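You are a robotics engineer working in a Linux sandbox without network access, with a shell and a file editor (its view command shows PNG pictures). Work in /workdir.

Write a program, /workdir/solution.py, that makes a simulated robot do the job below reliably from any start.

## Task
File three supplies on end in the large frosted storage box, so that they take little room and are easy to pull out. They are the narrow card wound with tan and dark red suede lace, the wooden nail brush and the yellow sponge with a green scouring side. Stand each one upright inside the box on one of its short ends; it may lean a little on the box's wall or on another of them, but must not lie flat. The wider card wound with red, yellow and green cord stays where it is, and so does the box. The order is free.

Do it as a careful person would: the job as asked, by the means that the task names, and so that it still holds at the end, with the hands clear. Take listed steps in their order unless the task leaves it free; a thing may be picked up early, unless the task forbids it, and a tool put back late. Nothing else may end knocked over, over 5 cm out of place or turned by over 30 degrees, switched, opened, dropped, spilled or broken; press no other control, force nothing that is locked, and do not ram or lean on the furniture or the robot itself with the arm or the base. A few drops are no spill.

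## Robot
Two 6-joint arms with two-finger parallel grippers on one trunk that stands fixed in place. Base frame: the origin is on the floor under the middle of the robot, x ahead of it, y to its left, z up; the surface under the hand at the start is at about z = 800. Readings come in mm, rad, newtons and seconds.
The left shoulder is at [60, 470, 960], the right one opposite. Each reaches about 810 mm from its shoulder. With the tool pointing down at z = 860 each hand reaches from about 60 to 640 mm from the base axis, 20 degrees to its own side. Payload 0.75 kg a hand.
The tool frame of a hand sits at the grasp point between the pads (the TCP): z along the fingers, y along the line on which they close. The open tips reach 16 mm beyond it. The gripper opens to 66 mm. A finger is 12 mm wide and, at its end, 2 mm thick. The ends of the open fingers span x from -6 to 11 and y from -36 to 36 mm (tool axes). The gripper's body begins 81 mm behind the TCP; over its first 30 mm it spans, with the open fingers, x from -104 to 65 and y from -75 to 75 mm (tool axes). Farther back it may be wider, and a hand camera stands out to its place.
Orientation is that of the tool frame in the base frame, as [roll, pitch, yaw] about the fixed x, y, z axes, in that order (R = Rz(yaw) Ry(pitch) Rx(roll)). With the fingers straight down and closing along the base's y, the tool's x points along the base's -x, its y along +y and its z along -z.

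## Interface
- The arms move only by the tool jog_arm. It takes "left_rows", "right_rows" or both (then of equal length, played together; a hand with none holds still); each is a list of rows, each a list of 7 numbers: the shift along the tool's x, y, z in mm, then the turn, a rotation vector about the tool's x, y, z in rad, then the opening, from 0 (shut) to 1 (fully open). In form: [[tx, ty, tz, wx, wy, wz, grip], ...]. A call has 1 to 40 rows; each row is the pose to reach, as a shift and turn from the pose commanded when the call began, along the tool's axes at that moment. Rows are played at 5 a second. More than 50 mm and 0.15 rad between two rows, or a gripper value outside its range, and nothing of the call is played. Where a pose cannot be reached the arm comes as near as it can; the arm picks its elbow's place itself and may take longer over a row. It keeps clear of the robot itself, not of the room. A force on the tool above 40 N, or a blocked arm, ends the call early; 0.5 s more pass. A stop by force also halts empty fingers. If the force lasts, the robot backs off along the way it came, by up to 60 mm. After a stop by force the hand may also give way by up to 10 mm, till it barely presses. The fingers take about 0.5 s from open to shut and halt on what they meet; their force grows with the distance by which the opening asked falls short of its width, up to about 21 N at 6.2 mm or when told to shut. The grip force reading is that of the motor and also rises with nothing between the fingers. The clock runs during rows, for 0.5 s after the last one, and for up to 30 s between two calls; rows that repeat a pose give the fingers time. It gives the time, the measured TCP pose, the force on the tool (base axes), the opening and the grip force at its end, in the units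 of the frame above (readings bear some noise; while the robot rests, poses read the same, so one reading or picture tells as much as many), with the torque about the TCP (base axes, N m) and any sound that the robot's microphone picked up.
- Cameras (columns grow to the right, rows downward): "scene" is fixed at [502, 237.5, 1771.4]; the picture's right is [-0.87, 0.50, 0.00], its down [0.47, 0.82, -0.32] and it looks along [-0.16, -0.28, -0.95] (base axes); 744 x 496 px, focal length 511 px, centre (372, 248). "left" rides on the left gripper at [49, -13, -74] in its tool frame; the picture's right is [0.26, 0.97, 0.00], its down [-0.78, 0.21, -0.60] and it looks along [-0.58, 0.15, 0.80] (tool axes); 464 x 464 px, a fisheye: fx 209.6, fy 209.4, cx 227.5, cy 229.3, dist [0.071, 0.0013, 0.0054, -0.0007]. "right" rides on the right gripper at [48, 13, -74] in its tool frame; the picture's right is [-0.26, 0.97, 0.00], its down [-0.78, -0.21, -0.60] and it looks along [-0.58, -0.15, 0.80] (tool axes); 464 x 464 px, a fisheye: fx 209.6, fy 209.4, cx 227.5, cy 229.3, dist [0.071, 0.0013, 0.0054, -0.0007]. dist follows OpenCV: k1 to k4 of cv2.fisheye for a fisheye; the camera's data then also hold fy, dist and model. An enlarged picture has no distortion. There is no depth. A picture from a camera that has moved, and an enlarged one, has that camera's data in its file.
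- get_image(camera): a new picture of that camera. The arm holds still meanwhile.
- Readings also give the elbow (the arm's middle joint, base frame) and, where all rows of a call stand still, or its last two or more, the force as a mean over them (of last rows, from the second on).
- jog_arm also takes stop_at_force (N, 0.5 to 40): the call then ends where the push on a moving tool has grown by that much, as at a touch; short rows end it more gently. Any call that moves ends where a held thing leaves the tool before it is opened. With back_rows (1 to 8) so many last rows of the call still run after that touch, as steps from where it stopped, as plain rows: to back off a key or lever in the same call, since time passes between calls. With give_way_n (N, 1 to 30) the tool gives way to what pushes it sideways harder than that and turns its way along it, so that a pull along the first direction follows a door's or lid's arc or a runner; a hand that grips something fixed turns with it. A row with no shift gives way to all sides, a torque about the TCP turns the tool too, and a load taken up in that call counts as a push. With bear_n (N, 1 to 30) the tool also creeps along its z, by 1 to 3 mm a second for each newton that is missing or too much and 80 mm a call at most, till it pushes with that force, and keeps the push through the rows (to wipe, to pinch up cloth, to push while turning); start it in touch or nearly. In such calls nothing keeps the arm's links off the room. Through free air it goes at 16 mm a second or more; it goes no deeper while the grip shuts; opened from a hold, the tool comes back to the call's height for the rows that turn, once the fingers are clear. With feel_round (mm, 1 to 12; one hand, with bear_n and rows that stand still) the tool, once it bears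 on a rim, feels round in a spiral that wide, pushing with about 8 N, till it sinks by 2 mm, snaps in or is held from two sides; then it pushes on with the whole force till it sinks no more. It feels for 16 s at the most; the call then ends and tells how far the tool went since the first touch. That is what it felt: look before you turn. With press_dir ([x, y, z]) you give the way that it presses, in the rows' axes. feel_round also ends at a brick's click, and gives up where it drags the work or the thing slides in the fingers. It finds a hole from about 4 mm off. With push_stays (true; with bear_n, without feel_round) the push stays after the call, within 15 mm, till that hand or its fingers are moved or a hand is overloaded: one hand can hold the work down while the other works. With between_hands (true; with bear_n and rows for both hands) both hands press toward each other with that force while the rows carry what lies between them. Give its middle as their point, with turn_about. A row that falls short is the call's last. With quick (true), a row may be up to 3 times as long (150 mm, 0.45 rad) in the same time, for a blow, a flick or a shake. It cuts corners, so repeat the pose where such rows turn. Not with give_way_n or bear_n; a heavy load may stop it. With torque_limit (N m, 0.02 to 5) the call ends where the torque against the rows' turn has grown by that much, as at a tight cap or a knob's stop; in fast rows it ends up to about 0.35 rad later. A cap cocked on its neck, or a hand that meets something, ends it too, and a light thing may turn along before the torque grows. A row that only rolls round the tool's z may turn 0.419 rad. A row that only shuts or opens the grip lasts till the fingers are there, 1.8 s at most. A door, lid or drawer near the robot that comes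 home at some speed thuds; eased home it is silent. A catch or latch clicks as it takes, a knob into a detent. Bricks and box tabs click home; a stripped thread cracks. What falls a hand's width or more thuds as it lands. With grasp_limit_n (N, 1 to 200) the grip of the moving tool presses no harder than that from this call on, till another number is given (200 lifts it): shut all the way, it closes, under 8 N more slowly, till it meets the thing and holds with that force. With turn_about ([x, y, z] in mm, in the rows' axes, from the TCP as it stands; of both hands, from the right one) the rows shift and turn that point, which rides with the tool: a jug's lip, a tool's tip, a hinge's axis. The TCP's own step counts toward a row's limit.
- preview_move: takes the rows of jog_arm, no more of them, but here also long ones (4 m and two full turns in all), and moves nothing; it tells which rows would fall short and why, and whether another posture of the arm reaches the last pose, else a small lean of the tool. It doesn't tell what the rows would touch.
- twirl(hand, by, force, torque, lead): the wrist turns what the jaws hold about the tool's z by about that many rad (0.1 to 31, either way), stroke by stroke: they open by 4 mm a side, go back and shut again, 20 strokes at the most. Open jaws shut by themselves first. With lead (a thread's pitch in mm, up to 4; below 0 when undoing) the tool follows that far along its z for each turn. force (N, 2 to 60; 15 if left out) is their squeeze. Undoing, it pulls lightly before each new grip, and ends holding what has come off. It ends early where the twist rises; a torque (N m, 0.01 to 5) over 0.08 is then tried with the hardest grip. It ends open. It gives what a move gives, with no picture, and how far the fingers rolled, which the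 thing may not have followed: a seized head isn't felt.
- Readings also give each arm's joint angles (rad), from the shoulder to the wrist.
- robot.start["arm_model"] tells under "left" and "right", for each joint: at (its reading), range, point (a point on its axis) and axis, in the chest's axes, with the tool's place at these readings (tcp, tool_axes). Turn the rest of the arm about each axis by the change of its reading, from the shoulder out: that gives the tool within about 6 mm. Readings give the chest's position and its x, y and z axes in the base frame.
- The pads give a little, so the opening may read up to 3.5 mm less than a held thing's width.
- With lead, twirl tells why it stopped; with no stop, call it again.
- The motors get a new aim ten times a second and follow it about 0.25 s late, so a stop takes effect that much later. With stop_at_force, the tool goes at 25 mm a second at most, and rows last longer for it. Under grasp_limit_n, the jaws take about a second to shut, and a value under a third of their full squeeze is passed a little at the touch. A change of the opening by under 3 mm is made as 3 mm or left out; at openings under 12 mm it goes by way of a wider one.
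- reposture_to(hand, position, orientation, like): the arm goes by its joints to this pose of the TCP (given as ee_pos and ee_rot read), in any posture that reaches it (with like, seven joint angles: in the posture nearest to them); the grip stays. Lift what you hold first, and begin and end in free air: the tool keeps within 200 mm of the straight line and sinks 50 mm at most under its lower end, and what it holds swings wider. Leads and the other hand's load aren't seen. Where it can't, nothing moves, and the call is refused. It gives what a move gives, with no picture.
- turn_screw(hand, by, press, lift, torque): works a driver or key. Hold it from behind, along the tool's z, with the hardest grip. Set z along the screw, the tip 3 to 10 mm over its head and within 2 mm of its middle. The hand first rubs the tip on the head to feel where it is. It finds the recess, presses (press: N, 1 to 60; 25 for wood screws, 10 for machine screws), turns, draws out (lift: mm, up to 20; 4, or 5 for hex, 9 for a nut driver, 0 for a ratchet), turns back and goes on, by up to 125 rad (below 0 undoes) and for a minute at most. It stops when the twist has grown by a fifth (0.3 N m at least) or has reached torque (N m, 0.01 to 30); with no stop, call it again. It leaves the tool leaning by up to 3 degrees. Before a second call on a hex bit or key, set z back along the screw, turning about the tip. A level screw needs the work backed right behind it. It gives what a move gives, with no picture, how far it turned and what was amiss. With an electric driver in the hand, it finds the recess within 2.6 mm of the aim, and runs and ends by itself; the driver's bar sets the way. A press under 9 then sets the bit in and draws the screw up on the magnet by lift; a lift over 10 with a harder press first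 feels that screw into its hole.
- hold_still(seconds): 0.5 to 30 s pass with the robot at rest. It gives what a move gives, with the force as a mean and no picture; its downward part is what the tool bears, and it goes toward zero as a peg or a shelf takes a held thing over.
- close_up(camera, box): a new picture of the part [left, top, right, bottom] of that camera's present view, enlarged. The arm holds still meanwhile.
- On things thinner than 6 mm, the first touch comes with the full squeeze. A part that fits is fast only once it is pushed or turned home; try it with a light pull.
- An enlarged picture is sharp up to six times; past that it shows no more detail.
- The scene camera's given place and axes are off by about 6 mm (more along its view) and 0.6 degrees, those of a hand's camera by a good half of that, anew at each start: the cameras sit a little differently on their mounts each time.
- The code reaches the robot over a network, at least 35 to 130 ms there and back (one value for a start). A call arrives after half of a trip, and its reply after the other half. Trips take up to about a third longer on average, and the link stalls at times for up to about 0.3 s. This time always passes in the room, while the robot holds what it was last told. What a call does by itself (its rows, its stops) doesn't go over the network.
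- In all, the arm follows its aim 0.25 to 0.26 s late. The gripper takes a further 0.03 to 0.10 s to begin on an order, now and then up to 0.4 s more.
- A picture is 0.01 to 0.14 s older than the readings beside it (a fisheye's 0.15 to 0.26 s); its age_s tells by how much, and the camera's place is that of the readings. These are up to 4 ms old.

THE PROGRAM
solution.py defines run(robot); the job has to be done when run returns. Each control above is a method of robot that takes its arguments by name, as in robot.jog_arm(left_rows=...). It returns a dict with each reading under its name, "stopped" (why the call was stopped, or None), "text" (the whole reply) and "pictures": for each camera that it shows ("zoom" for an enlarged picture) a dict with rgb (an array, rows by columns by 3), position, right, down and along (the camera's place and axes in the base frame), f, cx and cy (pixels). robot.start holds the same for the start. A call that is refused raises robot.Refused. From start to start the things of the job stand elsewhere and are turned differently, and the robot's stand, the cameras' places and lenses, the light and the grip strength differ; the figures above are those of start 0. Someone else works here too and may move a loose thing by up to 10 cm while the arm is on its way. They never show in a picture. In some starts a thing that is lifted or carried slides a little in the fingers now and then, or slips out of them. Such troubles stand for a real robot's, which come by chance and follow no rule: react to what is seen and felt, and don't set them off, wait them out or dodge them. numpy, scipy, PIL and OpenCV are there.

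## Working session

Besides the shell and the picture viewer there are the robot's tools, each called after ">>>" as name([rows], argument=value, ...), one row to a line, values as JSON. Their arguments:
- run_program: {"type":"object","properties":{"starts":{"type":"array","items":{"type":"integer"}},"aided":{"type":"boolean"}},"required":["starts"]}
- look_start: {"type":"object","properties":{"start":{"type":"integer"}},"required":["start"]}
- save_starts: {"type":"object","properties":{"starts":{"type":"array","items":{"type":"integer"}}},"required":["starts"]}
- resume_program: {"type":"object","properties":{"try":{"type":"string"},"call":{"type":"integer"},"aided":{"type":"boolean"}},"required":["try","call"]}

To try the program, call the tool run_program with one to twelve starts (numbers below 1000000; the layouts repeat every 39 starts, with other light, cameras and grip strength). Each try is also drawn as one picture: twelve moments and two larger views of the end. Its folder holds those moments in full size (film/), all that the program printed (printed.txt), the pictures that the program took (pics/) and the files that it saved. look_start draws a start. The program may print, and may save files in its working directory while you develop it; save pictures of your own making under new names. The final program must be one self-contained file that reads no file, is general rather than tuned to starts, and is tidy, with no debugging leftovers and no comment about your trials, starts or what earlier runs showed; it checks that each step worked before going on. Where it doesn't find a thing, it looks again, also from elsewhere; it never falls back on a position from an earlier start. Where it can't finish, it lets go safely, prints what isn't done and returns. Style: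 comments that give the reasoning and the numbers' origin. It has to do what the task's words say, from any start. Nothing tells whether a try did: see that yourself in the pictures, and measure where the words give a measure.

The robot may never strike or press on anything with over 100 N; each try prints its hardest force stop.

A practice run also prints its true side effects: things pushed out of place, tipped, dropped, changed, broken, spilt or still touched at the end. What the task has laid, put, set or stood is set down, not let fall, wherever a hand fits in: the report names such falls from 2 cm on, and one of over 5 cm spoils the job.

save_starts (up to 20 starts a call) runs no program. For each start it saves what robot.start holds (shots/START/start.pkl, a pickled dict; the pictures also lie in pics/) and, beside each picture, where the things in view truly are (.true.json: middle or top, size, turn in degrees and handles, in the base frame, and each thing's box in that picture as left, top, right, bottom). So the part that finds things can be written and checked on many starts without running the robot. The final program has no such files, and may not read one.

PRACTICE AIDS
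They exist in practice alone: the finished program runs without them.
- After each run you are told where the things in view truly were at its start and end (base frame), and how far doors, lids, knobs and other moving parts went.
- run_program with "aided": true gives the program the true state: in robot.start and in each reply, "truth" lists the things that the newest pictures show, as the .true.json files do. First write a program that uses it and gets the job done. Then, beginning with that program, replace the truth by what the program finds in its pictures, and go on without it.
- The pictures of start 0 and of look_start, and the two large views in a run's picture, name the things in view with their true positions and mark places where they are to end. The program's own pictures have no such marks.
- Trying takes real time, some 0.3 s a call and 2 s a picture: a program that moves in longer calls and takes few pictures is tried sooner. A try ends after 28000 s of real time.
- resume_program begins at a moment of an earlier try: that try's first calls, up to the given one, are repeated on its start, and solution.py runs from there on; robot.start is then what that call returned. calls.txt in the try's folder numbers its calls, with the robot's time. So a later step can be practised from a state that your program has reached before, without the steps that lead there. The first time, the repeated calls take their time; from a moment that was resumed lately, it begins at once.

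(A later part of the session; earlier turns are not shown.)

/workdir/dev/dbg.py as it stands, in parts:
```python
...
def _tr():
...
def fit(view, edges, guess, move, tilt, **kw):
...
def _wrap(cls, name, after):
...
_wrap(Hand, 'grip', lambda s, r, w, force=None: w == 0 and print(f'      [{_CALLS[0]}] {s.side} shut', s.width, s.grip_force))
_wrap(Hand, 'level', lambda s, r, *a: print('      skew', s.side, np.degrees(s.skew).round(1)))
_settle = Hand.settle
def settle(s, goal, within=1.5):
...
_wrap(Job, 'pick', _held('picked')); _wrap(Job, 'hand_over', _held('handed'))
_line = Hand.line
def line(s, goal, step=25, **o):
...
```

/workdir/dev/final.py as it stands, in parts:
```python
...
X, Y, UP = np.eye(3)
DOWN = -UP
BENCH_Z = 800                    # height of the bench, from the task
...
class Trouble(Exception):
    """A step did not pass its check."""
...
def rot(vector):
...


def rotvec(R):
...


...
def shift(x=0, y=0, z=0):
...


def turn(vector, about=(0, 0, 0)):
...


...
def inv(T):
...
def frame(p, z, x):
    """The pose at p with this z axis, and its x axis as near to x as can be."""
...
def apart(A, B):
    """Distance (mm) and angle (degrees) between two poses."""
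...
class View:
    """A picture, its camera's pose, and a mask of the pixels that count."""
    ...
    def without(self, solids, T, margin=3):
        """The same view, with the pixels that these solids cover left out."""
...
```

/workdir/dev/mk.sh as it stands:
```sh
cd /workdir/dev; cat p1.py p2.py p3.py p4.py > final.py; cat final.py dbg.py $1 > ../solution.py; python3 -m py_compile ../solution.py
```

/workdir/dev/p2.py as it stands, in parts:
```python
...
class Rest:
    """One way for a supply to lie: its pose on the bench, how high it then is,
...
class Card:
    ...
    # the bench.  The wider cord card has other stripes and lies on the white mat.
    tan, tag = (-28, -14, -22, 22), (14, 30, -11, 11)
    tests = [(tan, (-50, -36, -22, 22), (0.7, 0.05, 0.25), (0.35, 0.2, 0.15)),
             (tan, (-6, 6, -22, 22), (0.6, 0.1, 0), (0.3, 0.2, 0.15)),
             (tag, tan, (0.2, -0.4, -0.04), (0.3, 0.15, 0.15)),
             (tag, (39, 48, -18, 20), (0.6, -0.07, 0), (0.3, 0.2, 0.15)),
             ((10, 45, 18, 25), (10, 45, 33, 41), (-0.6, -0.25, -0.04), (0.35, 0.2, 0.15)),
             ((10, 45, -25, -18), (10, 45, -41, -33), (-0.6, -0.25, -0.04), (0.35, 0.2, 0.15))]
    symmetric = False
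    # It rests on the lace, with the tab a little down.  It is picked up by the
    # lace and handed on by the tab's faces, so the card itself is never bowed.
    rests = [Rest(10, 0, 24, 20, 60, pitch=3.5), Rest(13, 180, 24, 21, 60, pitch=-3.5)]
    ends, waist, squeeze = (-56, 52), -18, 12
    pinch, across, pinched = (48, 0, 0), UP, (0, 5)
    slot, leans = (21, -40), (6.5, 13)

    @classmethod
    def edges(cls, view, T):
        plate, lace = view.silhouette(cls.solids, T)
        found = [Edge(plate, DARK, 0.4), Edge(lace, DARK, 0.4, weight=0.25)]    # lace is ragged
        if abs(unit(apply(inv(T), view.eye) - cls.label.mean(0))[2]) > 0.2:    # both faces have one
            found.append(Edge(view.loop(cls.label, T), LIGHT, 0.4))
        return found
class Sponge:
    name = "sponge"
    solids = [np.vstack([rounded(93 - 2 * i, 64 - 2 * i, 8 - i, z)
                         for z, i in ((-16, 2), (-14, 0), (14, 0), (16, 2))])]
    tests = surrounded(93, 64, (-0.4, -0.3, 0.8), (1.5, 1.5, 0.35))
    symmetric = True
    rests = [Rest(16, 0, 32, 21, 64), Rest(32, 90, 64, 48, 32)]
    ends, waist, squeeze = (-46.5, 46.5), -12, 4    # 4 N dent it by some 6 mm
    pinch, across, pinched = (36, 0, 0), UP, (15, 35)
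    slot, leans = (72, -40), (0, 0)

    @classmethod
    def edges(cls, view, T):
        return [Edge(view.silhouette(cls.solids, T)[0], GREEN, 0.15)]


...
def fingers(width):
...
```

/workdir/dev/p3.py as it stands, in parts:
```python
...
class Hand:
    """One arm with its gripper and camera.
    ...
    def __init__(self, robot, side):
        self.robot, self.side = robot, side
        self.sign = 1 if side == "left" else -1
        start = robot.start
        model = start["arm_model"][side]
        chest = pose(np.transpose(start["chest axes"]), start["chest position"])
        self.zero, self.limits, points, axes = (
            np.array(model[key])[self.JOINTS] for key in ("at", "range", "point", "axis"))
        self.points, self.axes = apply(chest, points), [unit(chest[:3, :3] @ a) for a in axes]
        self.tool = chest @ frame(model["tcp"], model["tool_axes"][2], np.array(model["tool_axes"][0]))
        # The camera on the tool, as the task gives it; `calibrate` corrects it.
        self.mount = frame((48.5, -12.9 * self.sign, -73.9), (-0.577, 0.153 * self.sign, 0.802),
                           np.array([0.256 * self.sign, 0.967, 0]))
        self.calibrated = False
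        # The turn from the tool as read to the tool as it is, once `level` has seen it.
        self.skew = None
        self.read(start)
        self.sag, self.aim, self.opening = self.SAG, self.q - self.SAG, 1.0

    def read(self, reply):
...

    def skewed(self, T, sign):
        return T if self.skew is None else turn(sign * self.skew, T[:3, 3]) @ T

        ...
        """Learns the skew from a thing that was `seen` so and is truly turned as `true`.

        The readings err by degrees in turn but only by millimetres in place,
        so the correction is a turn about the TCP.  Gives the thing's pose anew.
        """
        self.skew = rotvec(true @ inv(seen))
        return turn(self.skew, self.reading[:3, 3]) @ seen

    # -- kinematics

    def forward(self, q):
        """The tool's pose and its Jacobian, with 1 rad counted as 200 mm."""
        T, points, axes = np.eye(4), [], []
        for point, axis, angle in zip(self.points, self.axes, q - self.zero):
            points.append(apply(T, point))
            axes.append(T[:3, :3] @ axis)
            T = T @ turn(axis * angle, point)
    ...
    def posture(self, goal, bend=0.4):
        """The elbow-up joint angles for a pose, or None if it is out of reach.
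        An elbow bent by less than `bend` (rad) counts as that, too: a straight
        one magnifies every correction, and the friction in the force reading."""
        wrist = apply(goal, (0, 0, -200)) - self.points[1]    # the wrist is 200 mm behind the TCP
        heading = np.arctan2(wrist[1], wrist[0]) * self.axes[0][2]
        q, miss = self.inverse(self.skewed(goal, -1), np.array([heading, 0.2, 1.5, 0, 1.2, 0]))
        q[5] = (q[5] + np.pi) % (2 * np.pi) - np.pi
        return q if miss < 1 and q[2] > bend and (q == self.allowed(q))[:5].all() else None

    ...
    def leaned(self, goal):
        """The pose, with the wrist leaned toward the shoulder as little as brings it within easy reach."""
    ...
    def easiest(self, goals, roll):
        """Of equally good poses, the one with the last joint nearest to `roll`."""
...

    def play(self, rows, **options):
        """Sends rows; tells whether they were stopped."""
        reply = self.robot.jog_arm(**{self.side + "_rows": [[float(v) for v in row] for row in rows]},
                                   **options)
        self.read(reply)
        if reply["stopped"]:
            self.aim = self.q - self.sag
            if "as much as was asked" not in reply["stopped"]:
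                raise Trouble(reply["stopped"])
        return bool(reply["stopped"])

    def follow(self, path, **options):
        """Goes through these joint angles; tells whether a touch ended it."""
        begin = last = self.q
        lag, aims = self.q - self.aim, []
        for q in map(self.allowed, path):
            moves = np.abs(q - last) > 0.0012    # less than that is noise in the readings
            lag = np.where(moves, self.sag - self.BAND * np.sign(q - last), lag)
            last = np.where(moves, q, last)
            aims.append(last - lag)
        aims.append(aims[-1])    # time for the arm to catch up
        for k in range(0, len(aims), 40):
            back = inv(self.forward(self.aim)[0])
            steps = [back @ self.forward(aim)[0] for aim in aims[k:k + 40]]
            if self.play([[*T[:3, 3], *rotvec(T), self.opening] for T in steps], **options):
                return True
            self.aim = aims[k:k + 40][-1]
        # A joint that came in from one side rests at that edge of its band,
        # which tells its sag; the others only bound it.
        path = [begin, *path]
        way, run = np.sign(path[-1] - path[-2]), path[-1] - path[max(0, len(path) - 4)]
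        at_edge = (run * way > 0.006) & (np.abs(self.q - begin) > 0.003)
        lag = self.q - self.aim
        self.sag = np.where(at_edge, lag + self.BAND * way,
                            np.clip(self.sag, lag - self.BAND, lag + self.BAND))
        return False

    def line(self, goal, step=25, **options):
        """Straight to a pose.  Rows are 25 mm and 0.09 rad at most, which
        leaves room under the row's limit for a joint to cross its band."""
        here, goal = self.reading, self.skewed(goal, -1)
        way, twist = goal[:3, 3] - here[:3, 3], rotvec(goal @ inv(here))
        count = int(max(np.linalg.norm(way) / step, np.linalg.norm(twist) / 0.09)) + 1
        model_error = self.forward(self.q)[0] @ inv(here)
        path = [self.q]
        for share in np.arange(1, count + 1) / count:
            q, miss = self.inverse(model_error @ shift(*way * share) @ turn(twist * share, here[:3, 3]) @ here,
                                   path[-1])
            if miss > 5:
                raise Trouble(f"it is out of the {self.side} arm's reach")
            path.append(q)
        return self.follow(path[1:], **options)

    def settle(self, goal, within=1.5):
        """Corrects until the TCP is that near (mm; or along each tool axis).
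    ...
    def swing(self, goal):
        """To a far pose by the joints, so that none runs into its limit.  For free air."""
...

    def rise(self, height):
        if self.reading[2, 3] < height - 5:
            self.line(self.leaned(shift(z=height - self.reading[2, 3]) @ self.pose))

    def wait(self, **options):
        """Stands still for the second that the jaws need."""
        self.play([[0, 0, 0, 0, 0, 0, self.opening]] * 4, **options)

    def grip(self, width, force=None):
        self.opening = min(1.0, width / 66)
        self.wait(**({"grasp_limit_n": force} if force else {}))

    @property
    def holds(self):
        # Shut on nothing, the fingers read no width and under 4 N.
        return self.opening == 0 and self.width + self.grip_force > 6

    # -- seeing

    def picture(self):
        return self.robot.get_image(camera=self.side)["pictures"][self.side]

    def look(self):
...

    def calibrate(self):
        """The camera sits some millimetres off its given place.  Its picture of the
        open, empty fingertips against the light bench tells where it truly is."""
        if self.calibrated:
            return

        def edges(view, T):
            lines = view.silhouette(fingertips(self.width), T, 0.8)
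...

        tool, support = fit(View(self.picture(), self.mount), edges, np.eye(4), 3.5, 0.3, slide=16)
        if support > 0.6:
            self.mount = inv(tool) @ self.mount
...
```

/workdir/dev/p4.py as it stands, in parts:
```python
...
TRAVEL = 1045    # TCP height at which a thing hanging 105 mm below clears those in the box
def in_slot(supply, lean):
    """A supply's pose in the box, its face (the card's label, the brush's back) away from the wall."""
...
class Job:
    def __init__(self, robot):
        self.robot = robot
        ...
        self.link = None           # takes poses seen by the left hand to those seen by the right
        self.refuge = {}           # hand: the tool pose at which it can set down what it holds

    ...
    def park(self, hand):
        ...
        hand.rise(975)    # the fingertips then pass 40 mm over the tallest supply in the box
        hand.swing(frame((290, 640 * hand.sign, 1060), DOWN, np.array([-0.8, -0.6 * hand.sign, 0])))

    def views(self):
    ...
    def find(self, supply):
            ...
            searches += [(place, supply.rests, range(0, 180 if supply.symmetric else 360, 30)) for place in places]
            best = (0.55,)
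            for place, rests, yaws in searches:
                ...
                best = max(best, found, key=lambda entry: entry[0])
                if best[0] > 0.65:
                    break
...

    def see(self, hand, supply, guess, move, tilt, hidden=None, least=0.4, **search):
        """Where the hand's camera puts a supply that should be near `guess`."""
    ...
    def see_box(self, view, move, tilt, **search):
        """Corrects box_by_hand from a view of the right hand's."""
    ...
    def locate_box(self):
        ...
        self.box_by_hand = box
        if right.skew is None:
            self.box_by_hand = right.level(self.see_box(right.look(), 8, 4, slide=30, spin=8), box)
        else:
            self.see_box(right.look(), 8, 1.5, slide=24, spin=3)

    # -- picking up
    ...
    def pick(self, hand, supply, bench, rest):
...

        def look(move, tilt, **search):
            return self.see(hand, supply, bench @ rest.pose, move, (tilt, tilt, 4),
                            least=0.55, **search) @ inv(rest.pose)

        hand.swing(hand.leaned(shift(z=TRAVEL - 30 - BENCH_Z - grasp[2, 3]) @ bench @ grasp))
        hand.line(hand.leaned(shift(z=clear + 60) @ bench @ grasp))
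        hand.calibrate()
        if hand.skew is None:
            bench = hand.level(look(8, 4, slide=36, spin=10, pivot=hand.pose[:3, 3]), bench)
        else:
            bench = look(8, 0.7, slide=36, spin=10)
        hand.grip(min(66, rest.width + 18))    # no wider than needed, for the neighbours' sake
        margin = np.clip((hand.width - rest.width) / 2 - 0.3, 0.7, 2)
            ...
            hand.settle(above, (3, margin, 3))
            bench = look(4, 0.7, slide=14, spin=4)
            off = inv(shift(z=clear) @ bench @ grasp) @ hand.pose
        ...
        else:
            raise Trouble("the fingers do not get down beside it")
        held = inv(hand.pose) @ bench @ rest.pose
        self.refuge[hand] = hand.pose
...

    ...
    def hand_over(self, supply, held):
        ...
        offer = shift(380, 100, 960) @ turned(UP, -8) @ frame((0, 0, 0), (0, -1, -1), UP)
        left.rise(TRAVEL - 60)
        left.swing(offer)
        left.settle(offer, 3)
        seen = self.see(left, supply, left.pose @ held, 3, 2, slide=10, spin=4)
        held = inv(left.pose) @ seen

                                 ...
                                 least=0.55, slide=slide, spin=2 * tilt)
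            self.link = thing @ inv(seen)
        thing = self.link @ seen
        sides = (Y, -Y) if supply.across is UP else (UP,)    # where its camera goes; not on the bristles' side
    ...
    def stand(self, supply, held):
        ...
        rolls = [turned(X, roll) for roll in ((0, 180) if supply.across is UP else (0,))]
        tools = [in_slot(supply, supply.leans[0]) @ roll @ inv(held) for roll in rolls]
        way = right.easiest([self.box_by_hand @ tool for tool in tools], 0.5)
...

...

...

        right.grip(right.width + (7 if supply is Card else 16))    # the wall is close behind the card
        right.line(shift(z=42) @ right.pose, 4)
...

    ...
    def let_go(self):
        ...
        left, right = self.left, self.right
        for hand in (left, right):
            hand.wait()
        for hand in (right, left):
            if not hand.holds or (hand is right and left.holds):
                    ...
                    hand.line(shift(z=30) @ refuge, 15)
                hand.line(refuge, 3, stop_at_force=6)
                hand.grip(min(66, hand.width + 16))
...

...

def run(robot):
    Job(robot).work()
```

```bash
cd /workdir/dev; python3 - <<'E'
s=open('p3.py').read()
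s=s.replace('''        self.calibrated = False
        # The turn from the tool as read to the tool as it is, once `level` has seen it.
        self.skew = None
''','''        self.mount_support = 0.5
        self.skew = np.eye(3)    # the turn from the tool as read to the tool as it is; see `level`
''')
a=s.index("    def skewed("); b=s.index("    # -- kinematics")
s=s[:a]+'''    def as_read(self, T):
        return pose(self.skew.T @ T[:3, :3], T[:3, 3])

    @property
    def pose(self):
        return pose(self.skew @ self.reading[:3, :3], self.reading[:3, 3])

    def level(self, seen, twist):
        """Learns that the tool, and so a thing `seen` from it, is truly turned by `twist` more.

        The readings err by degrees in turn but only by millimetres in place,
        so the correction is a turn about the TCP.  Gives the thing's pose anew.
        """
        self.skew = rot(twist) @ self.skew
        return turn(twist, self.reading[:3, 3]) @ seen

'''+s[b:]
s=s.replace("self.skewed(goal, -1)","self.as_read(goal)")
s=s.replace('''        aims.append(aims[-1])    # time for the arm to catch up
        for k in range(0, len(aims), 40):
            back = inv(self.forward(self.aim)[0])
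            steps = [back @ self.forward(aim)[0] for aim in aims[k:k + 40]]
            if self.play([[*T[:3, 3], *rotvec(T), self.opening] for T in steps], **options):
                return True
            self.aim = aims[k:k + 40][-1]
''','''        self.send(aims + aims[-1:], **options)    # the last one twice, for the arm to catch up
''')
s=s.replace('''        """Goes through these joint angles; tells whether a touch ended it."""''','''        """Goes through these joint angles."""''')
s=s.replace('''                            np.clip(self.sag, lag - self.BAND, lag + self.BAND))
        return False
''','''                            np.clip(self.sag, lag - self.BAND, lag + self.BAND))
''')
a=s.index("    def play("); b=s.index("    def follow(")
s=s[:a]+'''    def send(self, aims, **options):
        """Has the joints aim at these angles, one after the other."""
        for k in range(0, len(aims), 40):
            back = inv(self.forward(self.aim)[0])
            steps = [back @ self.forward(aim)[0] for aim in aims[k:k + 40]]
            rows = [[float(v) for v in (*T[:3, 3], *rotvec(T), self.opening)] for T in steps]
            reply = self.robot.jog_arm(**{self.side + "_rows": rows}, **options)
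            self.read(reply)
            if reply["stopped"]:
                self.aim = self.q - self.sag    # after a stop the robot holds the arm where it is
                raise Trouble(reply["stopped"])
            self.aim = aims[k:k + 40][-1]

'''+s[b:]
s=s.replace("        return self.follow(path[1:], **options)","        self.follow(path[1:], **options)")
s=s.replace('''    def rise(self, height):''','''    def lower(self, goal):
        """Steps down until what it holds stands, which should be at about `goal`.

        The force reading is mostly friction and feigns touches.  A step that
        falls short by more than half does not.  The soft joints then press
        with a few newtons, and that is taken back.
        """
        while (height := self.pose[2, 3]) > goal[2, 3] - 12:
            aim, sag = self.aim, self.sag
            self.line(shift(z=height - 5 - goal[2, 3]) @ goal, 2.6)
            if self.pose[2, 3] > height - 2:
                self.send([aim] * 2)
                self.sag = sag
                return

    def rise(self, height):''')
a=s.index("    def wait("); b=s.index("    # -- seeing")
s=s[:a]+'''    def grip(self, width, force=None):
        """Sets the opening (mm), and waits the second that the jaws need."""
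        self.opening = min(1.0, width / 66)
        self.send([self.aim] * 4, **({"grasp_limit_n": force} if force else {}))

    @property
    def holds(self):
        # Jaws that are still closing read no force; shut on nothing, no width and under 4 N.
        return self.opening == 0 and self.grip_force > 1.2 and self.width + self.grip_force > 6

'''+s[b:]
a=s.index("        if self.calibrated:"); b=s.index("        def edges(view, T):")
s=s[:a]+'''        if self.mount_support > 0.85:    # less means that something dark was behind them
            return

'''+s[b:]
a=s.index("        if support > 0.6:")
s=s[:a]+'''        if support > self.mount_support:
            self.mount, self.mount_support = inv(tool) @ self.mount, support
'''
open('p3.py','w').write(s)

s=open('p2.py').read()
s=s.replace("slot, leans = (21, -40), (6.5, 13)","slot, leans = (24, -38), (5.5, 14)")
s=s.replace("slot, leans = (72, -40), (0, 0)","slot, leans = (72, -38), (0, 0)")
open('p2.py','w').write(s)

s=open('p4.py').read()
s=s.replace('''        hand.swing(frame((290, 640 * hand.sign, 1060), DOWN, np.array([-0.8, -0.6 * hand.sign, 0])))
''','''        place = frame((290, 640 * hand.sign, 1060), DOWN, np.array([-0.8, -0.6 * hand.sign, 0]))
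        if apart(hand.pose, place)[0] > 30:
            hand.swing(place)
            hand.calibrate()
''')
s=s.replace("best = (0.55,)","best = (0.5,)").replace("if best[0] > 0.65:","if best[0] > 0.6:")
s=s.replace('''        if right.skew is None:
            self.box_by_hand = right.level(self.see_box(right.look(), 8, 4, slide=30, spin=8), box)
        else:
            self.see_box(right.look(), 8, 1.5, slide=24, spin=3)
''','''        seen = self.see_box(right.look(), 8, 4, slide=30, spin=8)
        self.box_by_hand = right.level(seen, rotvec(box @ inv(seen)))
''')
a=s.index("        def look(move, tilt, **search):\n            return self.see(hand"); b=s.index("        hand.grip(min(66, rest.width + 18))")
s=s[:a]+'''        def look(move, tilt, **search):
            """It lies level, so a tilt that the camera sees in it is the hand's own."""
            tilt = tilt if supply.shows_tilt else 0.5
            seen = self.see(hand, supply, bench @ rest.pose, move, (tilt, tilt, 4), least=0.55,
                            pivot=hand.pose[:3, 3], **search) @ inv(rest.pose)
            return hand.level(seen, np.cross(seen[:3, 2], UP))

        hand.swing(hand.leaned(shift(z=TRAVEL - 30 - BENCH_Z - grasp[2, 3]) @ bench @ grasp))
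        hand.line(hand.leaned(shift(z=clear + 60) @ bench @ grasp))
        hand.calibrate()
        bench = look(8, 4, slide=36, spin=10)
'''+s[b:]
a=s.index("            bench = look(4, 0.7"); b=s.index("        else:\n            raise Trouble(\"the fingers do not")
s=s[:a]+'''            bench = look(4, 2, slide=14, spin=4)
            above = shift(z=clear) @ bench @ grasp
            off = inv(above) @ hand.pose
            if abs(off[1, 3]) < margin + 0.3 and abs(off[0, 3]) < 5 and apart(above, hand.pose)[1] < 2.5:
                goal = pose(hand.pose[:3, :3], (bench @ grasp)[:3, 3])
                hand.line(goal, 4)
                if hand.pose[2, 3] > goal[2, 3] + 2:
                    hand.line(goal)
                if hand.pose[2, 3] < goal[2, 3] + 6:
                    break
'''+s[b:]
s=s.replace('''        left.rise(TRAVEL - 60)
        left.swing(offer)''','''        left.rise(TRAVEL - 60)
        if self.link is not None:
            left.skew, right.skew = self.link_skews
        left.swing(offer)''')
s=s.replace("            self.link = thing @ inv(seen)\n","            self.link, self.link_skews = thing @ inv(seen), (left.skew, right.skew)\n")
s=s.replace("        self.refuge = {} ","        self.link_skews = None     # the hands' skews for which that holds\n        self.refuge = {} ")
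a=s.index("        tools = [in_slot("); b=s.index("        right.grip(right.width + (7")
s=s[:a]+'''        places = [in_slot(supply, supply.leans[0]) @ roll for roll in rolls]
        way = right.easiest([self.box_by_hand @ place @ inv(held) for place in places], 0.5)

        def goal(height):
            return shift(z=height) @ self.box_by_hand @ places[way] @ inv(held)

        def look(move, tilt, **search):
            """Corrects the box's pose, and gives the supply's in the fingers: it may have slid."""
            view = right.look()
            tool = right.pose
            # Between flat pads it can only shift along them and turn about their axis.
            slid, support = fit(View(view.picture, right.mount).without(fingers(right.width), np.eye(4)),
                                supply.edges, held, (3, 0.5, 3), (0.5, 5, 0.5),
                                slide=14, spin=3, pivot=np.zeros(3))
            now = slid if support > 0.6 else held
            self.see_box(view.without(supply.solids, tool @ now, 8), move, tilt, **search)
            return now

        right.line(shift(y=-40, z=TRAVEL - right.pose[2, 3]) @ right.pose)
        right.swing(goal(140))
        held = look(8, 1.5, slide=24, spin=3)
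        right.line(goal(140))
        right.line(goal(40), 15)
        held = look(3, 0.7, slide=8)
        right.line(goal(30), 5)
        right.settle(goal(30), (2, 1.2, 4) if supply.across is UP else (1.2, 2, 4))
        right.line(goal(17), 4)
        right.lower(goal(0))
'''+s[b:]
s=s.replace('''        for hand in (left, right):
            hand.wait()
''','''        for hand in (left, right):
            hand.grip(hand.opening * 66)
''')
s=s.replace("hand.line(refuge, 3, stop_at_force=6)","hand.lower(refuge)")
open('p4.py','w').write(s)

s=open('p2.py').read()
s=s.replace("    symmetric = False\n","    symmetric, shows_tilt = False, True\n")
s=s.replace("    symmetric = True\n    rests = [Rest(16","    symmetric, shows_tilt = True, True\n    rests = [Rest(16")
s=s.replace("    symmetric = True\n    rests = [Rest(17","    symmetric, shows_tilt = True, False\n    rests = [Rest(17")
open('p2.py','w').write(s)

s=open('dbg.py').read()
s=s.replace("_wrap(Hand, 'level', lambda s, r, *a: print('      skew', s.side, np.degrees(s.skew).round(1)))\n","")
a=s.index("_line = Hand.line"); b=s.index("def run(robot)")
s=s[:a]+'''_line = Hand.line; _STEPS = []
def line(s, goal, step=25, **o):
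    z = s.pose[2, 3]; _line(s, goal, step, **o)
    if step == 2.6: _STEPS.append(round(float(z - s.pose[2, 3]), 1))
    if step == 4 and s.opening > 0.5 and goal[2, 3] < z - 10: print(f'      [{_CALLS[0]}] down', (s.pose[:3, 3] - goal[:3, 3]).round(1))
Hand.line = line
def _low(s, r, goal):
    s.picture(); print('      lower', _STEPS, (s.pose[:3, 3] - goal[:3, 3]).round(1), _tr()); _STEPS.clear()
_wrap(Hand, 'lower', _low)
'''+s[b:]
open('dbg.py','w').write(s)
E
grep -n "skewed\|\.play\|\.wait\|calibrated" p*.py; sh mk.sh
```

```text
(no output)
```

```bash
cd /workdir/dev; wc -l p*.py dbg.py; cat p1.py
```

```text
  324 p1.py
  208 p2.py
  226 p3.py
  358 p4.py
   79 dbg.py
 1195 total
"""Files three supplies on end in the frosted storage box.

The supplies lie flat, mostly where only the left arm reaches, and the box
stands where only the right arm reaches well.  So the left hand takes each one
from above and holds it out, the right hand takes it by its top end (which is
the quarter turn that is needed) and lowers it to the box's floor.  The sponge
stands free; the card and the brush are too narrow for that and lean on the
box's end wall.

The hands truly lie some millimetres and degrees off their readings.  Every
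grasp and every placing is therefore aimed by fitting the known outline of the
thing to a picture from the hand's own camera.

Lengths are in mm.  A pose is a 4 x 4 matrix, in the base frame unless said.
"""
import copy

import cv2
import numpy as np
from scipy.spatial.transform import Rotation

X, Y, UP = np.eye(3)
DOWN = -UP
BENCH_Z = 800                    # height of the bench, from the task
BENCH = (150, 720, -520, 640)    # x and y range that the hands can reach


class Trouble(Exception):
    """A step did not pass its check."""


# ---------------------------------------------------------------- geometry

def unit(v):
    return np.asarray(v, float) / np.linalg.norm(v)


def rot(vector):
    return cv2.Rodrigues(np.asarray(vector, float))[0]


def rotvec(R):
    return Rotation.from_matrix(R[:3, :3]).as_rotvec()


def pose(R, p):
    T = np.eye(4)
    T[:3, :3], T[:3, 3] = R, p
    return T


def shift(x=0, y=0, z=0):
    return pose(np.eye(3), (x, y, z))


def turn(vector, about=(0, 0, 0)):
    R = rot(vector)
    return pose(R, about - R @ about)


def turned(axis, degrees):
    return turn(axis * np.radians(degrees))


def inv(T):
    return pose(T[:3, :3].T, -T[:3, :3].T @ T[:3, 3])


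def apply(T, points):
    return np.asarray(points, float) @ T[:3, :3].T + T[:3, 3]


def frame(p, z, x):
    """The pose at p with this z axis, and its x axis as near to x as can be."""
    z = unit(z)
    x = unit(x - z * np.dot(x, z))
    return pose(np.column_stack([x, np.cross(z, x), z]), p)


def apart(A, B):
    """Distance (mm) and angle (degrees) between two poses."""
    return (np.linalg.norm(A[:3, 3] - B[:3, 3]),
            np.degrees(np.linalg.norm(rotvec(inv(A) @ B))))


def rounded(length, width, radius, z):
    """Corner points of a level rectangle with round corners."""
    signs = ((1, 1), (-1, 1), (-1, -1), (1, -1))
    return np.array([[sx * (length / 2 - radius) + radius * np.cos(a),
                      sy * (width / 2 - radius) + radius * np.sin(a), z]
                     for k, (sx, sy) in enumerate(signs)
                     for a in np.linspace(k, k + 1, 5) * np.pi / 2])


def along(loop, step):
    """Evenly spaced points on a closed line, and its direction at each."""
    loop = np.vstack([loop, loop[:1]])
    way = np.r_[0, np.cumsum(np.linalg.norm(np.diff(loop, axis=0), axis=1))]
    count = max(3, int(way[-1] / step))
    t = (np.arange(count) + 0.5) * way[-1] / count

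    def at(t):
        return np.column_stack([np.interp(t, way, column) for column in loop.T])

    return at(t), at(t + 0.2) - at(t - 0.2)


# ---------------------------------------------------------------- pictures

# Weights on log(R, G, B).  In logs a difference between two spots does not
# depend on exposure or colour cast, and the last three hardly on shade.
LIGHT = np.array([1, 1, 1]) / 3
DARK = -LIGHT
ORANGE = np.array([1, 0, -1])    # the brush's wood against the bench's
PALE = -ORANGE                   # the box's milky plastic
GREEN = np.array([-1, 2, -1])    # both layers of the sponge


def sample(image, uv):
    uv = np.asarray(uv, np.float32)
    how = cv2.INTER_NEAREST if image.dtype == np.uint8 else cv2.INTER_LINEAR
    values = cv2.remap(image, uv.reshape(-1, uv.shape[-2], 2), None, how)
    return values.reshape(uv.shape[:-1] + image.shape[2:])


class View:
    """A picture, its camera's pose, and a mask of the pixels that count."""

    def __init__(self, picture, camera=None):
        self.picture = picture
        if camera is None:
            camera = frame(picture["position"], picture["along"], np.array(picture["right"]))
        self.camera, self.eye = camera, camera[:3, 3]
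        # The blur takes the grain out; the 6 keeps noise in the blacks small.
        self.log = np.log(cv2.GaussianBlur(picture["rgb"].astype(np.float32), (0, 0), 0.7) + 6)
        self.seen = np.ones(self.log.shape[:2], np.uint8)
        self.fisheye = picture.get("model") == "fisheye"
        if self.fisheye:    # its picture is black beyond a circle of 240 px
            v, u = np.indices(self.seen.shape)
            self.seen[np.hypot(u - picture["cx"], v - picture["cy"]) > 240] = 0

    def field(self, weights):
        return self.log @ np.float32(weights)

    def project(self, points):
        pic = self.picture
        x, y, z = np.moveaxis(apply(inv(self.camera), points), -1, 0)
        if self.fisheye:
            r = np.hypot(x, y) + 1e-9
            angle = np.arctan2(r, z)
            scale = angle * np.polyval([*pic["dist"][::-1], 1], angle ** 2) / r
        else:
            scale = 1 / np.maximum(z, 1e-3)
        return np.stack([pic["cx"] + pic["f"] * scale * x,
                         pic["cy"] + pic.get("fy", pic["f"]) * scale * y], -1)

    def flat(self, points, toward):
        """Points as a plain camera aimed at `toward` would see them."""
        aimed = frame(self.eye, toward - self.eye, self.camera[:3, 0] + 0.01 * self.camera[:3, 1])
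        d = apply(inv(aimed), points)
        return np.float32(1000 * d[:, :2] / np.maximum(d[:, 2:], 1))

    def contour(self, corners):
        """Those corners of a convex solid that lie on its outline, in order."""
        hull = cv2.convexHull(self.flat(corners, corners.mean(0)), returnPoints=False)
        return corners[hull[:, 0]]

    def silhouette(self, solids, T, step=2.5):
        """For each convex solid, its share of their common outline."""
        solids = [apply(T, corners) for corners in solids]
        shares = []
        for corners in solids:
            points, ways = along(self.contour(corners), step)
            for other in solids:
                if other is not corners:
                    hull = cv2.convexHull(self.flat(other, other.mean(0)))[:, 0]
                    edge = np.roll(hull, -1, 0) - hull
                    to = self.flat(points, other.mean(0))[:, None] - hull
                    outside = (edge[:, 0] * to[..., 1] <= edge[:, 1] * to[..., 0]).any(1)
                    points, ways = points[outside], ways[outside]
            shares.append((points, ways))
        return shares

    def loop(self, corners, T, step=2.5):
        """Points of a flat closed line, going round the same way as outlines."""
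        corners = apply(T, corners)
        points, ways = along(corners, step)
        middle = corners.mean(0)
        normal = np.cross(corners - middle, np.roll(corners, -1, 0) - middle).sum(0)
        return points, ways * np.sign(normal @ (middle - self.eye))

    def masked(self, mask):
        view = copy.copy(self)
        view.seen = self.seen * np.uint8(mask == 0)
        return view

    def without(self, solids, T, margin=3):
        """The same view, with the pixels that these solids cover left out."""
        mask = np.zeros_like(self.seen)
        for corners in solids:
            outline = self.project(along(self.contour(apply(T, corners)), 1)[0])
            cv2.fillPoly(mask, [np.int32(np.clip(outline, -1e4, 1e4).round())], 1)
        return self.masked(cv2.dilate(mask, np.ones((2 * margin + 1,) * 2, np.uint8)))

    def pixels(self, length, place):
        """How many pixels a length spans at that place."""
        return length * self.picture["f"] / np.linalg.norm(place[:3, 3] - self.eye)


class Edge:
    """A stretch of outline.  The field is higher inside it by `contrast` or
    more; with `ridge` (mm), it is higher on a line of that width instead."""

    def __init__(self, line, field, contrast, weight=1.0, ridge=0):
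        self.points, self.ways = line
        self.field, self.contrast, self.weight, self.ridge = field, contrast, weight, ridge

    def search(self, view, reach):
        """How well the picture shows this edge up to `reach` px to either side."""
        uv = view.project(self.points)
        seen = sample(view.seen, uv) > 0 if len(uv) else np.zeros(0, bool)
        if not seen.any():
            return None
        points, uv = self.points[seen], uv[seen]
        tangent = view.project(points + self.ways[seen]) - uv
        tangent /= np.linalg.norm(tangent, axis=1, keepdims=True) + 1e-9
        normal = tangent[:, ::-1] * [1, -1]
        line = uv[:, None] + np.arange(-reach, reach + 1)[:, None] * normal[:, None]
        field = view.field(self.field)
        pixels_per_mm = view.picture["f"] / np.linalg.norm(points - view.eye, axis=1)

        def beside(offset):
            at = line + np.reshape(offset, (-1, 1, 1)) * normal[:, None]
            return sum(sample(field, at + k * tangent[:, None]) for k in (-1.5, 0, 1.5)) / 3

        if self.ridge:
            d = np.maximum(2, 1 + 0.8 * self.ridge * pixels_per_mm)
            crest = (2 * beside(0) + beside(d / 3) + beside(-d / 3)) / 4
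            a, b = crest - beside(d), crest - beside(-d)
            answer = np.minimum((a + b) / 2, 2 * np.minimum(a, b))
        else:
            # The step must still be there 3 mm off: the bench's grain is finer.
            d = np.maximum(3, 3 * pixels_per_mm)
            near = (beside(-1) + beside(-2) - beside(1) - beside(2)) / 2
            answer = near * np.clip(2 * (beside(-d) - beside(d)) / self.contrast, 0, 1)
        answer = np.maximum(answer, 0) * sample(view.seen, line) / self.contrast
        return points, uv, normal, answer, np.full(len(uv), self.weight)


def fit(view, edges, guess, move, tilt, slide=0, spin=0, pivot=None):
    """The pose near `guess` at which edges(view, pose) lie on the picture's.

    `move` (mm) and `tilt` (degrees, about `pivot`) tell how far off the guess
    is likely to be, as one number or one for each base axis.  With `slide` (px)
    and `spin` (degrees) the outline is first searched for as a whole.  Also
    gives the share of the visible outline that the picture bears out.
    """
    scale = np.r_[np.ones(3) * move, np.radians(np.ones(3) * tilt)]
    pivot = guess[:3, 3] if pivot is None else pivot

    def placed(x):
        return shift(*(x * scale)[:3]) @ turn((x * scale)[3:], pivot) @ guess

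    x = np.zeros(6)
    for spread in [None] * bool(slide) + [4, 2.7, 2, 1.4, 1]:    # px, coarse to fine
        reach = int(2.5 * spread + 2) if spread else int(1.5 * slide + 2 * spin)
        found = [hit for edge in edges(view, placed(x)) if (hit := edge.search(view, reach))]
        if sum(len(hit[0]) for hit in found) < 12:
            return guess, 0.0
        points, uv, normal, answer, weight = map(np.concatenate, zip(*found))
        points = apply(inv(placed(x)), points)

        def offsets(x):
            return ((view.project(apply(placed(x), points)) - uv) * normal).sum(1)

        if spread:
            before, middle, after = answer[:, :-2], answer[:, 1:-1], answer[:, 2:]
            peak = (middle > before) & (middle >= after) & (middle > 0.15)
            bend = np.minimum(before + after - 2 * middle, -1e-6)
            where = np.arange(1 - reach, reach) + 0.5 * (before - after) / bend * peak
            strength = np.tanh(middle) * peak
        else:
            wanted = best_slide(uv, normal, answer, weight, slide, spin)
            trust = 4 * weight / len(weight)
        for _ in range(4):
            now = offsets(x)
            if spread:
                pull = strength ** 2 * np.exp(-0.5 * ((where - now[:, None]) / spread) ** 2)
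                total = pull.sum(1)
                wanted = (pull * where).sum(1) / (total + 1e-9)
                # Neighbours err alike, so an outline counts as 60 points at most.
                trust = weight * total / (total + 0.15) / spread ** 2 * min(1, 60 / len(weight))
            J = np.column_stack([(offsets(x + 0.01 * d) - now) / 0.01 for d in np.eye(6)])
            x = x + np.linalg.solve(J.T @ (trust[:, None] * J) + np.eye(6),
                                    J.T @ (trust * (wanted - now)) - x)
    support = (strength * (np.abs(where - offsets(x)[:, None]) < 1.6)).max(1)
    return placed(x), float(support @ weight / weight.sum())


def best_slide(uv, normal, answer, weight, slide, spin):
    """Tries shifts, turns and sizes of a whole outline; gives the best one's offsets."""
    reach = answer.shape[1] // 2
    soft = cv2.GaussianBlur(cv2.dilate(np.float32(np.tanh(answer)), np.ones((1, 5))), (9, 1), 2)
    arm = uv - uv.mean(0)
    radius = np.linalg.norm(arm, axis=1).max()

    def steps(most):    # in steps of 2.5 px at the outline's far end
        count = int(most * radius / 2.5)
        return np.arange(-count, count + 1) * most / max(count, 1)

    shifts = np.arange(-slide, slide + 1, 2.0)
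    effect = np.column_stack([normal, normal[:, 1] * arm[:, 0] - normal[:, 0] * arm[:, 1],
                              (normal * arm).sum(1)])
    best = (-1, None)
    for angle in steps(np.radians(spin)):
        tries = np.stack(np.meshgrid(shifts, shifts, angle, steps(0.04)), -1).reshape(-1, 4)
        offsets = tries @ effect.T
        score = soft[np.arange(len(uv)), np.clip(np.int32(offsets + reach + 0.5), 0, 2 * reach)] @ weight
        score *= 1 - 0.1 * (tries[:, :2] ** 2).sum(1) / slide ** 2    # near beats far in a tie
        if score.max() > best[0]:
            best = (score.max(), offsets[score.argmax()])
    return best[1]
```

```bash
cd /workdir/dev; cat p2.py
```

```text
# ---------------------------------------------------------------- the things
# All shapes were measured on enlarged pictures.  A supply's x axis runs toward
# the end that will be on top, its z axis out of the face that lay uppermost.

def rectangle(x0, x1, y0, y1):
    return np.stack(np.meshgrid(np.arange(x0, x1 + 0.5), np.arange(y0, y1 + 0.5)), -1).reshape(-1, 2)


def surrounded(length, width, contrast, tolerance):
    """Tests of a plain block against the bench 5 to 13 mm outside it."""
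    a, b = length / 2, width / 2
    return [((*sorted((0, s * (a - 5))), 5 - b, b - 5), band, contrast, tolerance)
            for s in (-1, 1)
            for band in ((*sorted((0, s * a)), b + 5, b + 13), (*sorted((0, s * a)), -b - 13, -b - 5),
                         (*sorted((s * (a + 5), s * (a + 13))), 3 - b, b - 3))]


class Rest:
    """One way for a supply to lie: its pose on the bench, how high it then is,
    and the height of the TCP and the thing's width for a grasp from above."""

    def __init__(self, lift, roll, height, grasp, width, pitch=0):
        self.pose = shift(z=lift) @ turned(Y, pitch) @ turned(X, roll)
        self.height, self.grasp, self.width = height, grasp, width


# What each supply tells about itself:
#   solids    convex parts, for masks and outlines
#   tests     for spotting it: two rectangles (x0, x1, y0, y1), their usual
#             difference in LIGHT, ORANGE and GREEN, and the tolerance of that
#   rests     the ways it can lie, the usual one first
#   ends      x of its foot and of its top end
#   waist     x at which it is picked up, which leaves the top end free
#   pinch     where the right hand's TCP takes it, `across` that axis, and the
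#             range of openings that shows it is held
#   squeeze   grip force, N
#   slot      its foot's distance from the box's end wall and middle line
#   leans     toward that wall (degrees): when let go, and once it rests on it

class Card:
    name = "suede lace card"
    plate = np.array([[x, y, z] for z in (-1, 1) for x, y in (
        (56.3, 25.5), (53.5, 28.9), (10, 28.8), (-47, 29.5), (-50.8, 26), (-56.4, -25),
        (-54, -28.3), (1.5, -27.3), (39, -25.8), (44.5, -23.5), (47.8, -17.5))])
    lace = np.array([[x + 0.1 * y, side * y0, z * k]
                     for x, k in ((3, 0.7), (-12, 1), (-32, 1), (-45, 0.55)) for side in (-1, 1)
                     for y0, z in ((29.5, -4), (29.5, 6), (18, 13), (18, -10)) for y in [side * y0]])
    label = np.array([[37, 14.5, 0], [11, 14.5, 0], [7.7, -15.7, 0], [32.3, -15.7, 0]])
    solids = [plate, lace]
    # Its stripes in a row (dark red, tan, dark, label, dark) and the dark tab on
    # the bench.  The wider cord card has other stripes and lies on the white mat.
    tan, tag = (-28, -14, -22, 22), (14, 30, -11, 11)
    tests = [(tan, (-50, -36, -22, 22), (0.7, 0.05, 0.25), (0.35, 0.2, 0.15)),
             (tan, (-6, 6, -22, 22), (0.6, 0.1, 0), (0.3, 0.2, 0.15)),
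             (tag, tan, (0.2, -0.4, -0.04), (0.3, 0.15, 0.15)),
             (tag, (39, 48, -18, 20), (0.6, -0.07, 0), (0.3, 0.2, 0.15)),
             ((10, 45, 18, 25), (10, 45, 33, 41), (-0.6, -0.25, -0.04), (0.35, 0.2, 0.15)),
             ((10, 45, -25, -18), (10, 45, -41, -33), (-0.6, -0.25, -0.04), (0.35, 0.2, 0.15))]
    symmetric, shows_tilt = False, True
    # It rests on the lace, with the tab a little down.  It is picked up by the
    # lace and handed on by the tab's faces, so the card itself is never bowed.
    rests = [Rest(10, 0, 24, 20, 60, pitch=3.5), Rest(13, 180, 24, 21, 60, pitch=-3.5)]
    ends, waist, squeeze = (-56, 52), -18, 12
    pinch, across, pinched = (48, 0, 0), UP, (0, 5)
    slot, leans = (24, -38), (5.5, 14)

    @classmethod
    def edges(cls, view, T):
        plate, lace = view.silhouette(cls.solids, T)
        found = [Edge(plate, DARK, 0.4), Edge(lace, DARK, 0.4, weight=0.25)]    # lace is ragged
        if abs(unit(apply(inv(T), view.eye) - cls.label.mean(0))[2]) > 0.2:    # both faces have one
            found.append(Edge(view.loop(cls.label, T), LIGHT, 0.4))
        return found


class Sponge:
    name = "sponge"
    solids = [np.vstack([rounded(93 - 2 * i, 64 - 2 * i, 8 - i, z)
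                         for z, i in ((-16, 2), (-14, 0), (14, 0), (16, 2))])]
    tests = surrounded(93, 64, (-0.4, -0.3, 0.8), (1.5, 1.5, 0.35))
    symmetric, shows_tilt = True, True
    rests = [Rest(16, 0, 32, 21, 64), Rest(32, 90, 64, 48, 32)]
    ends, waist, squeeze = (-46.5, 46.5), -12, 4    # 4 N dent it by some 6 mm
    pinch, across, pinched = (36, 0, 0), UP, (15, 35)
    slot, leans = (72, -38), (0, 0)

    @classmethod
    def edges(cls, view, T):
        return [Edge(view.silhouette(cls.solids, T)[0], GREEN, 0.15)]


class Brush:
    name = "nail brush"
    wood = np.vstack([rounded(95 - 2 * i, 36 - 2 * i, 12 - i, z)
                      for z, i in ((-1, 1), (0, 0), (13.5, 0), (17, 3.5))])
    bristles = np.vstack([rounded(84, 27, 6, z) for z in (-17, -1)])
    solids = [wood, bristles]
    tests = surrounded(95, 36, (0.13, 0.15, 0.04), (0.3, 0.06, 0.05))
    symmetric, shows_tilt = True, False
    rests = [Rest(17, 0, 34, 30, 36), Rest(17, 180, 34, 20, 36), Rest(18, 90, 36, 22, 34)]
    ends, waist, squeeze = (-47.5, 47.5), -15, 15
    pinch, across, pinched = (40, 0, 5), Y, (28, 39)
    slot, leans = (31, 35), (7, 12)

    @classmethod
    def edges(cls, view, T):
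        return [Edge(view.silhouette([cls.wood], T)[0], ORANGE, 0.07)]


class Box:
    """Its x axis runs along it to the robot's left; its origin is on the bench."""
    name = "storage box"
    rim = rounded(332.4, 177.7, 17.3, 103.5)    # the middle of the rolled lip
    sole = rounded(318, 162.6, 11, 1.6)         # where the walls meet the floor
    end_wall, floor, height = -157.5, 3, 105    # inside, at the floor

    @classmethod
    def edges(cls, view, T):
        # It is see-through; the plastic is thickest, so palest, along these two lines.
        return [Edge(view.loop(cls.rim, T, 5), PALE, 0.05, ridge=5),
                Edge(view.loop(cls.sole, T, 5), PALE, 0.04, weight=0.7, ridge=2.5)]

    @staticmethod
    def outside(box, points):
        """How far points are outside the rim, seen from above (below 0: inside)."""
        return (np.abs(apply(inv(box), points)[..., :2]) - (169, 92)).max(-1)


def fingertips(width):
    """The last 30 mm of the two fingers, in the tool frame."""
    return [np.array([[x, side * (width / 2 + y), z]
                      for xs, ys, z in (((-1.7, 8), (-0.3, 1), 16), ((-9.6, 14.6), (1.3, 11.8), -14))
                      for x in xs for y in ys]) for side in (-1, 1)]


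def fingers(width):
    shanks = [np.vstack([tip[4:], [[x, side * (width / 2 + y), z]
                                   for x in (-22, 27) for y in (2, 23) for z in (-48, -62)]])
              for side, tip in zip((-1, 1), fingertips(width))]
    return fingertips(width) + shanks


# ---------------------------------------------------------------- searching the bench

CELL = 3.5    # mm per cell of the plan; about one and a half pixels of the scene camera


def plan(view, weights, height):
    """A field as seen from straight above at that height, and where it is known."""
    x, y = np.meshgrid(np.arange(*BENCH[:2], CELL), np.arange(*BENCH[2:], CELL))
    uv = view.project(np.stack([x, y, np.full_like(x, BENCH_Z + height)], -1))
    return sample(view.field(weights), uv), sample(view.seen, uv)


def mean_under(image, points, yaw):
    """For each cell, the mean under these points when turned by yaw about it."""
    cells = np.int32((points @ rot(UP * yaw)[:2, :2].T / CELL).round())
    half = np.abs(cells).max()
    stencil = np.zeros((2 * half + 1,) * 2, np.float32)
    np.add.at(stencil, (cells[:, 1] + half, cells[:, 0] + half), 1 / len(cells))
    return cv2.filter2D(image, -1, stencil)


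def best_places(scores, yaws, count):
    """Poses on the bench with the highest scores, at least 45 mm apart."""
    scores = np.array(scores)
    best, places = scores.max(0), []
    for _ in range(count):
        row, column = map(int, np.unravel_index(best.argmax(), best.shape))
        places.append(pose(rot(UP * yaws[scores[:, row, column].argmax()]),
                           (BENCH[0] + CELL * column, BENCH[2] + CELL * row, BENCH_Z)))
        cv2.circle(best, (column, row), int(45 / CELL), -9, -1)
    return places


def spot_supply(view, supply, count):
    colours, seen = plan(view, np.array([LIGHT, ORANGE, GREEN]).T, 0.7 * supply.rests[0].height)
    yaws = np.radians(np.arange(0, 180 if supply.symmetric else 360, 12))
    areas = {area for test in supply.tests for area in test[:2]}
    scores = []
    for yaw in yaws:
        mean = {area: mean_under(colours, rectangle(*area), yaw) for area in areas}
        scores.append(seen * sum(
            np.exp(-0.5 * (((mean[a] - mean[b] - np.float32(usual)) / np.float32(tolerance)) ** 2).sum(-1))
            for a, b, usual, tolerance in supply.tests))
    return best_places(scores, yaws, count)


def spot_box(view, count):
    pale, seen = plan(view, PALE, Box.height)
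    lines = seen * np.tanh(cv2.morphologyEx(pale, cv2.MORPH_TOPHAT, np.ones((5, 5), np.uint8)) / 0.05)
    rim, ways = (part[:, :2] for part in along(Box.rim, 1))
    aside = 10 * ways[:, ::-1] * [1, -1] / np.linalg.norm(ways, axis=1, keepdims=True)
    flanks = np.vstack([rim + aside, rim - aside])    # a rim is a line with none 10 mm beside it
    yaws = np.radians(np.arange(0, 180, 2.5))
    return best_places([mean_under(lines, rim, yaw) - mean_under(lines, flanks, yaw) for yaw in yaws],
                       yaws, count)


def spot_changes(view, earlier, count):
    """Where the bench looks different now: this shows a fallen thing, whichever way up."""
    weights = np.array([LIGHT / 0.4, ORANGE / 0.12, GREEN / 0.2]).T    # each by its least telling change
    now, seen = plan(view, weights, 20)
    change = now - plan(earlier, weights, 20)[0]
    change = np.linalg.norm(change - np.median(change, (0, 1)), axis=-1)
    return best_places([cv2.GaussianBlur(seen * np.tanh(change) ** 2, (0, 0), 16 / CELL)], [0.0], count)
```

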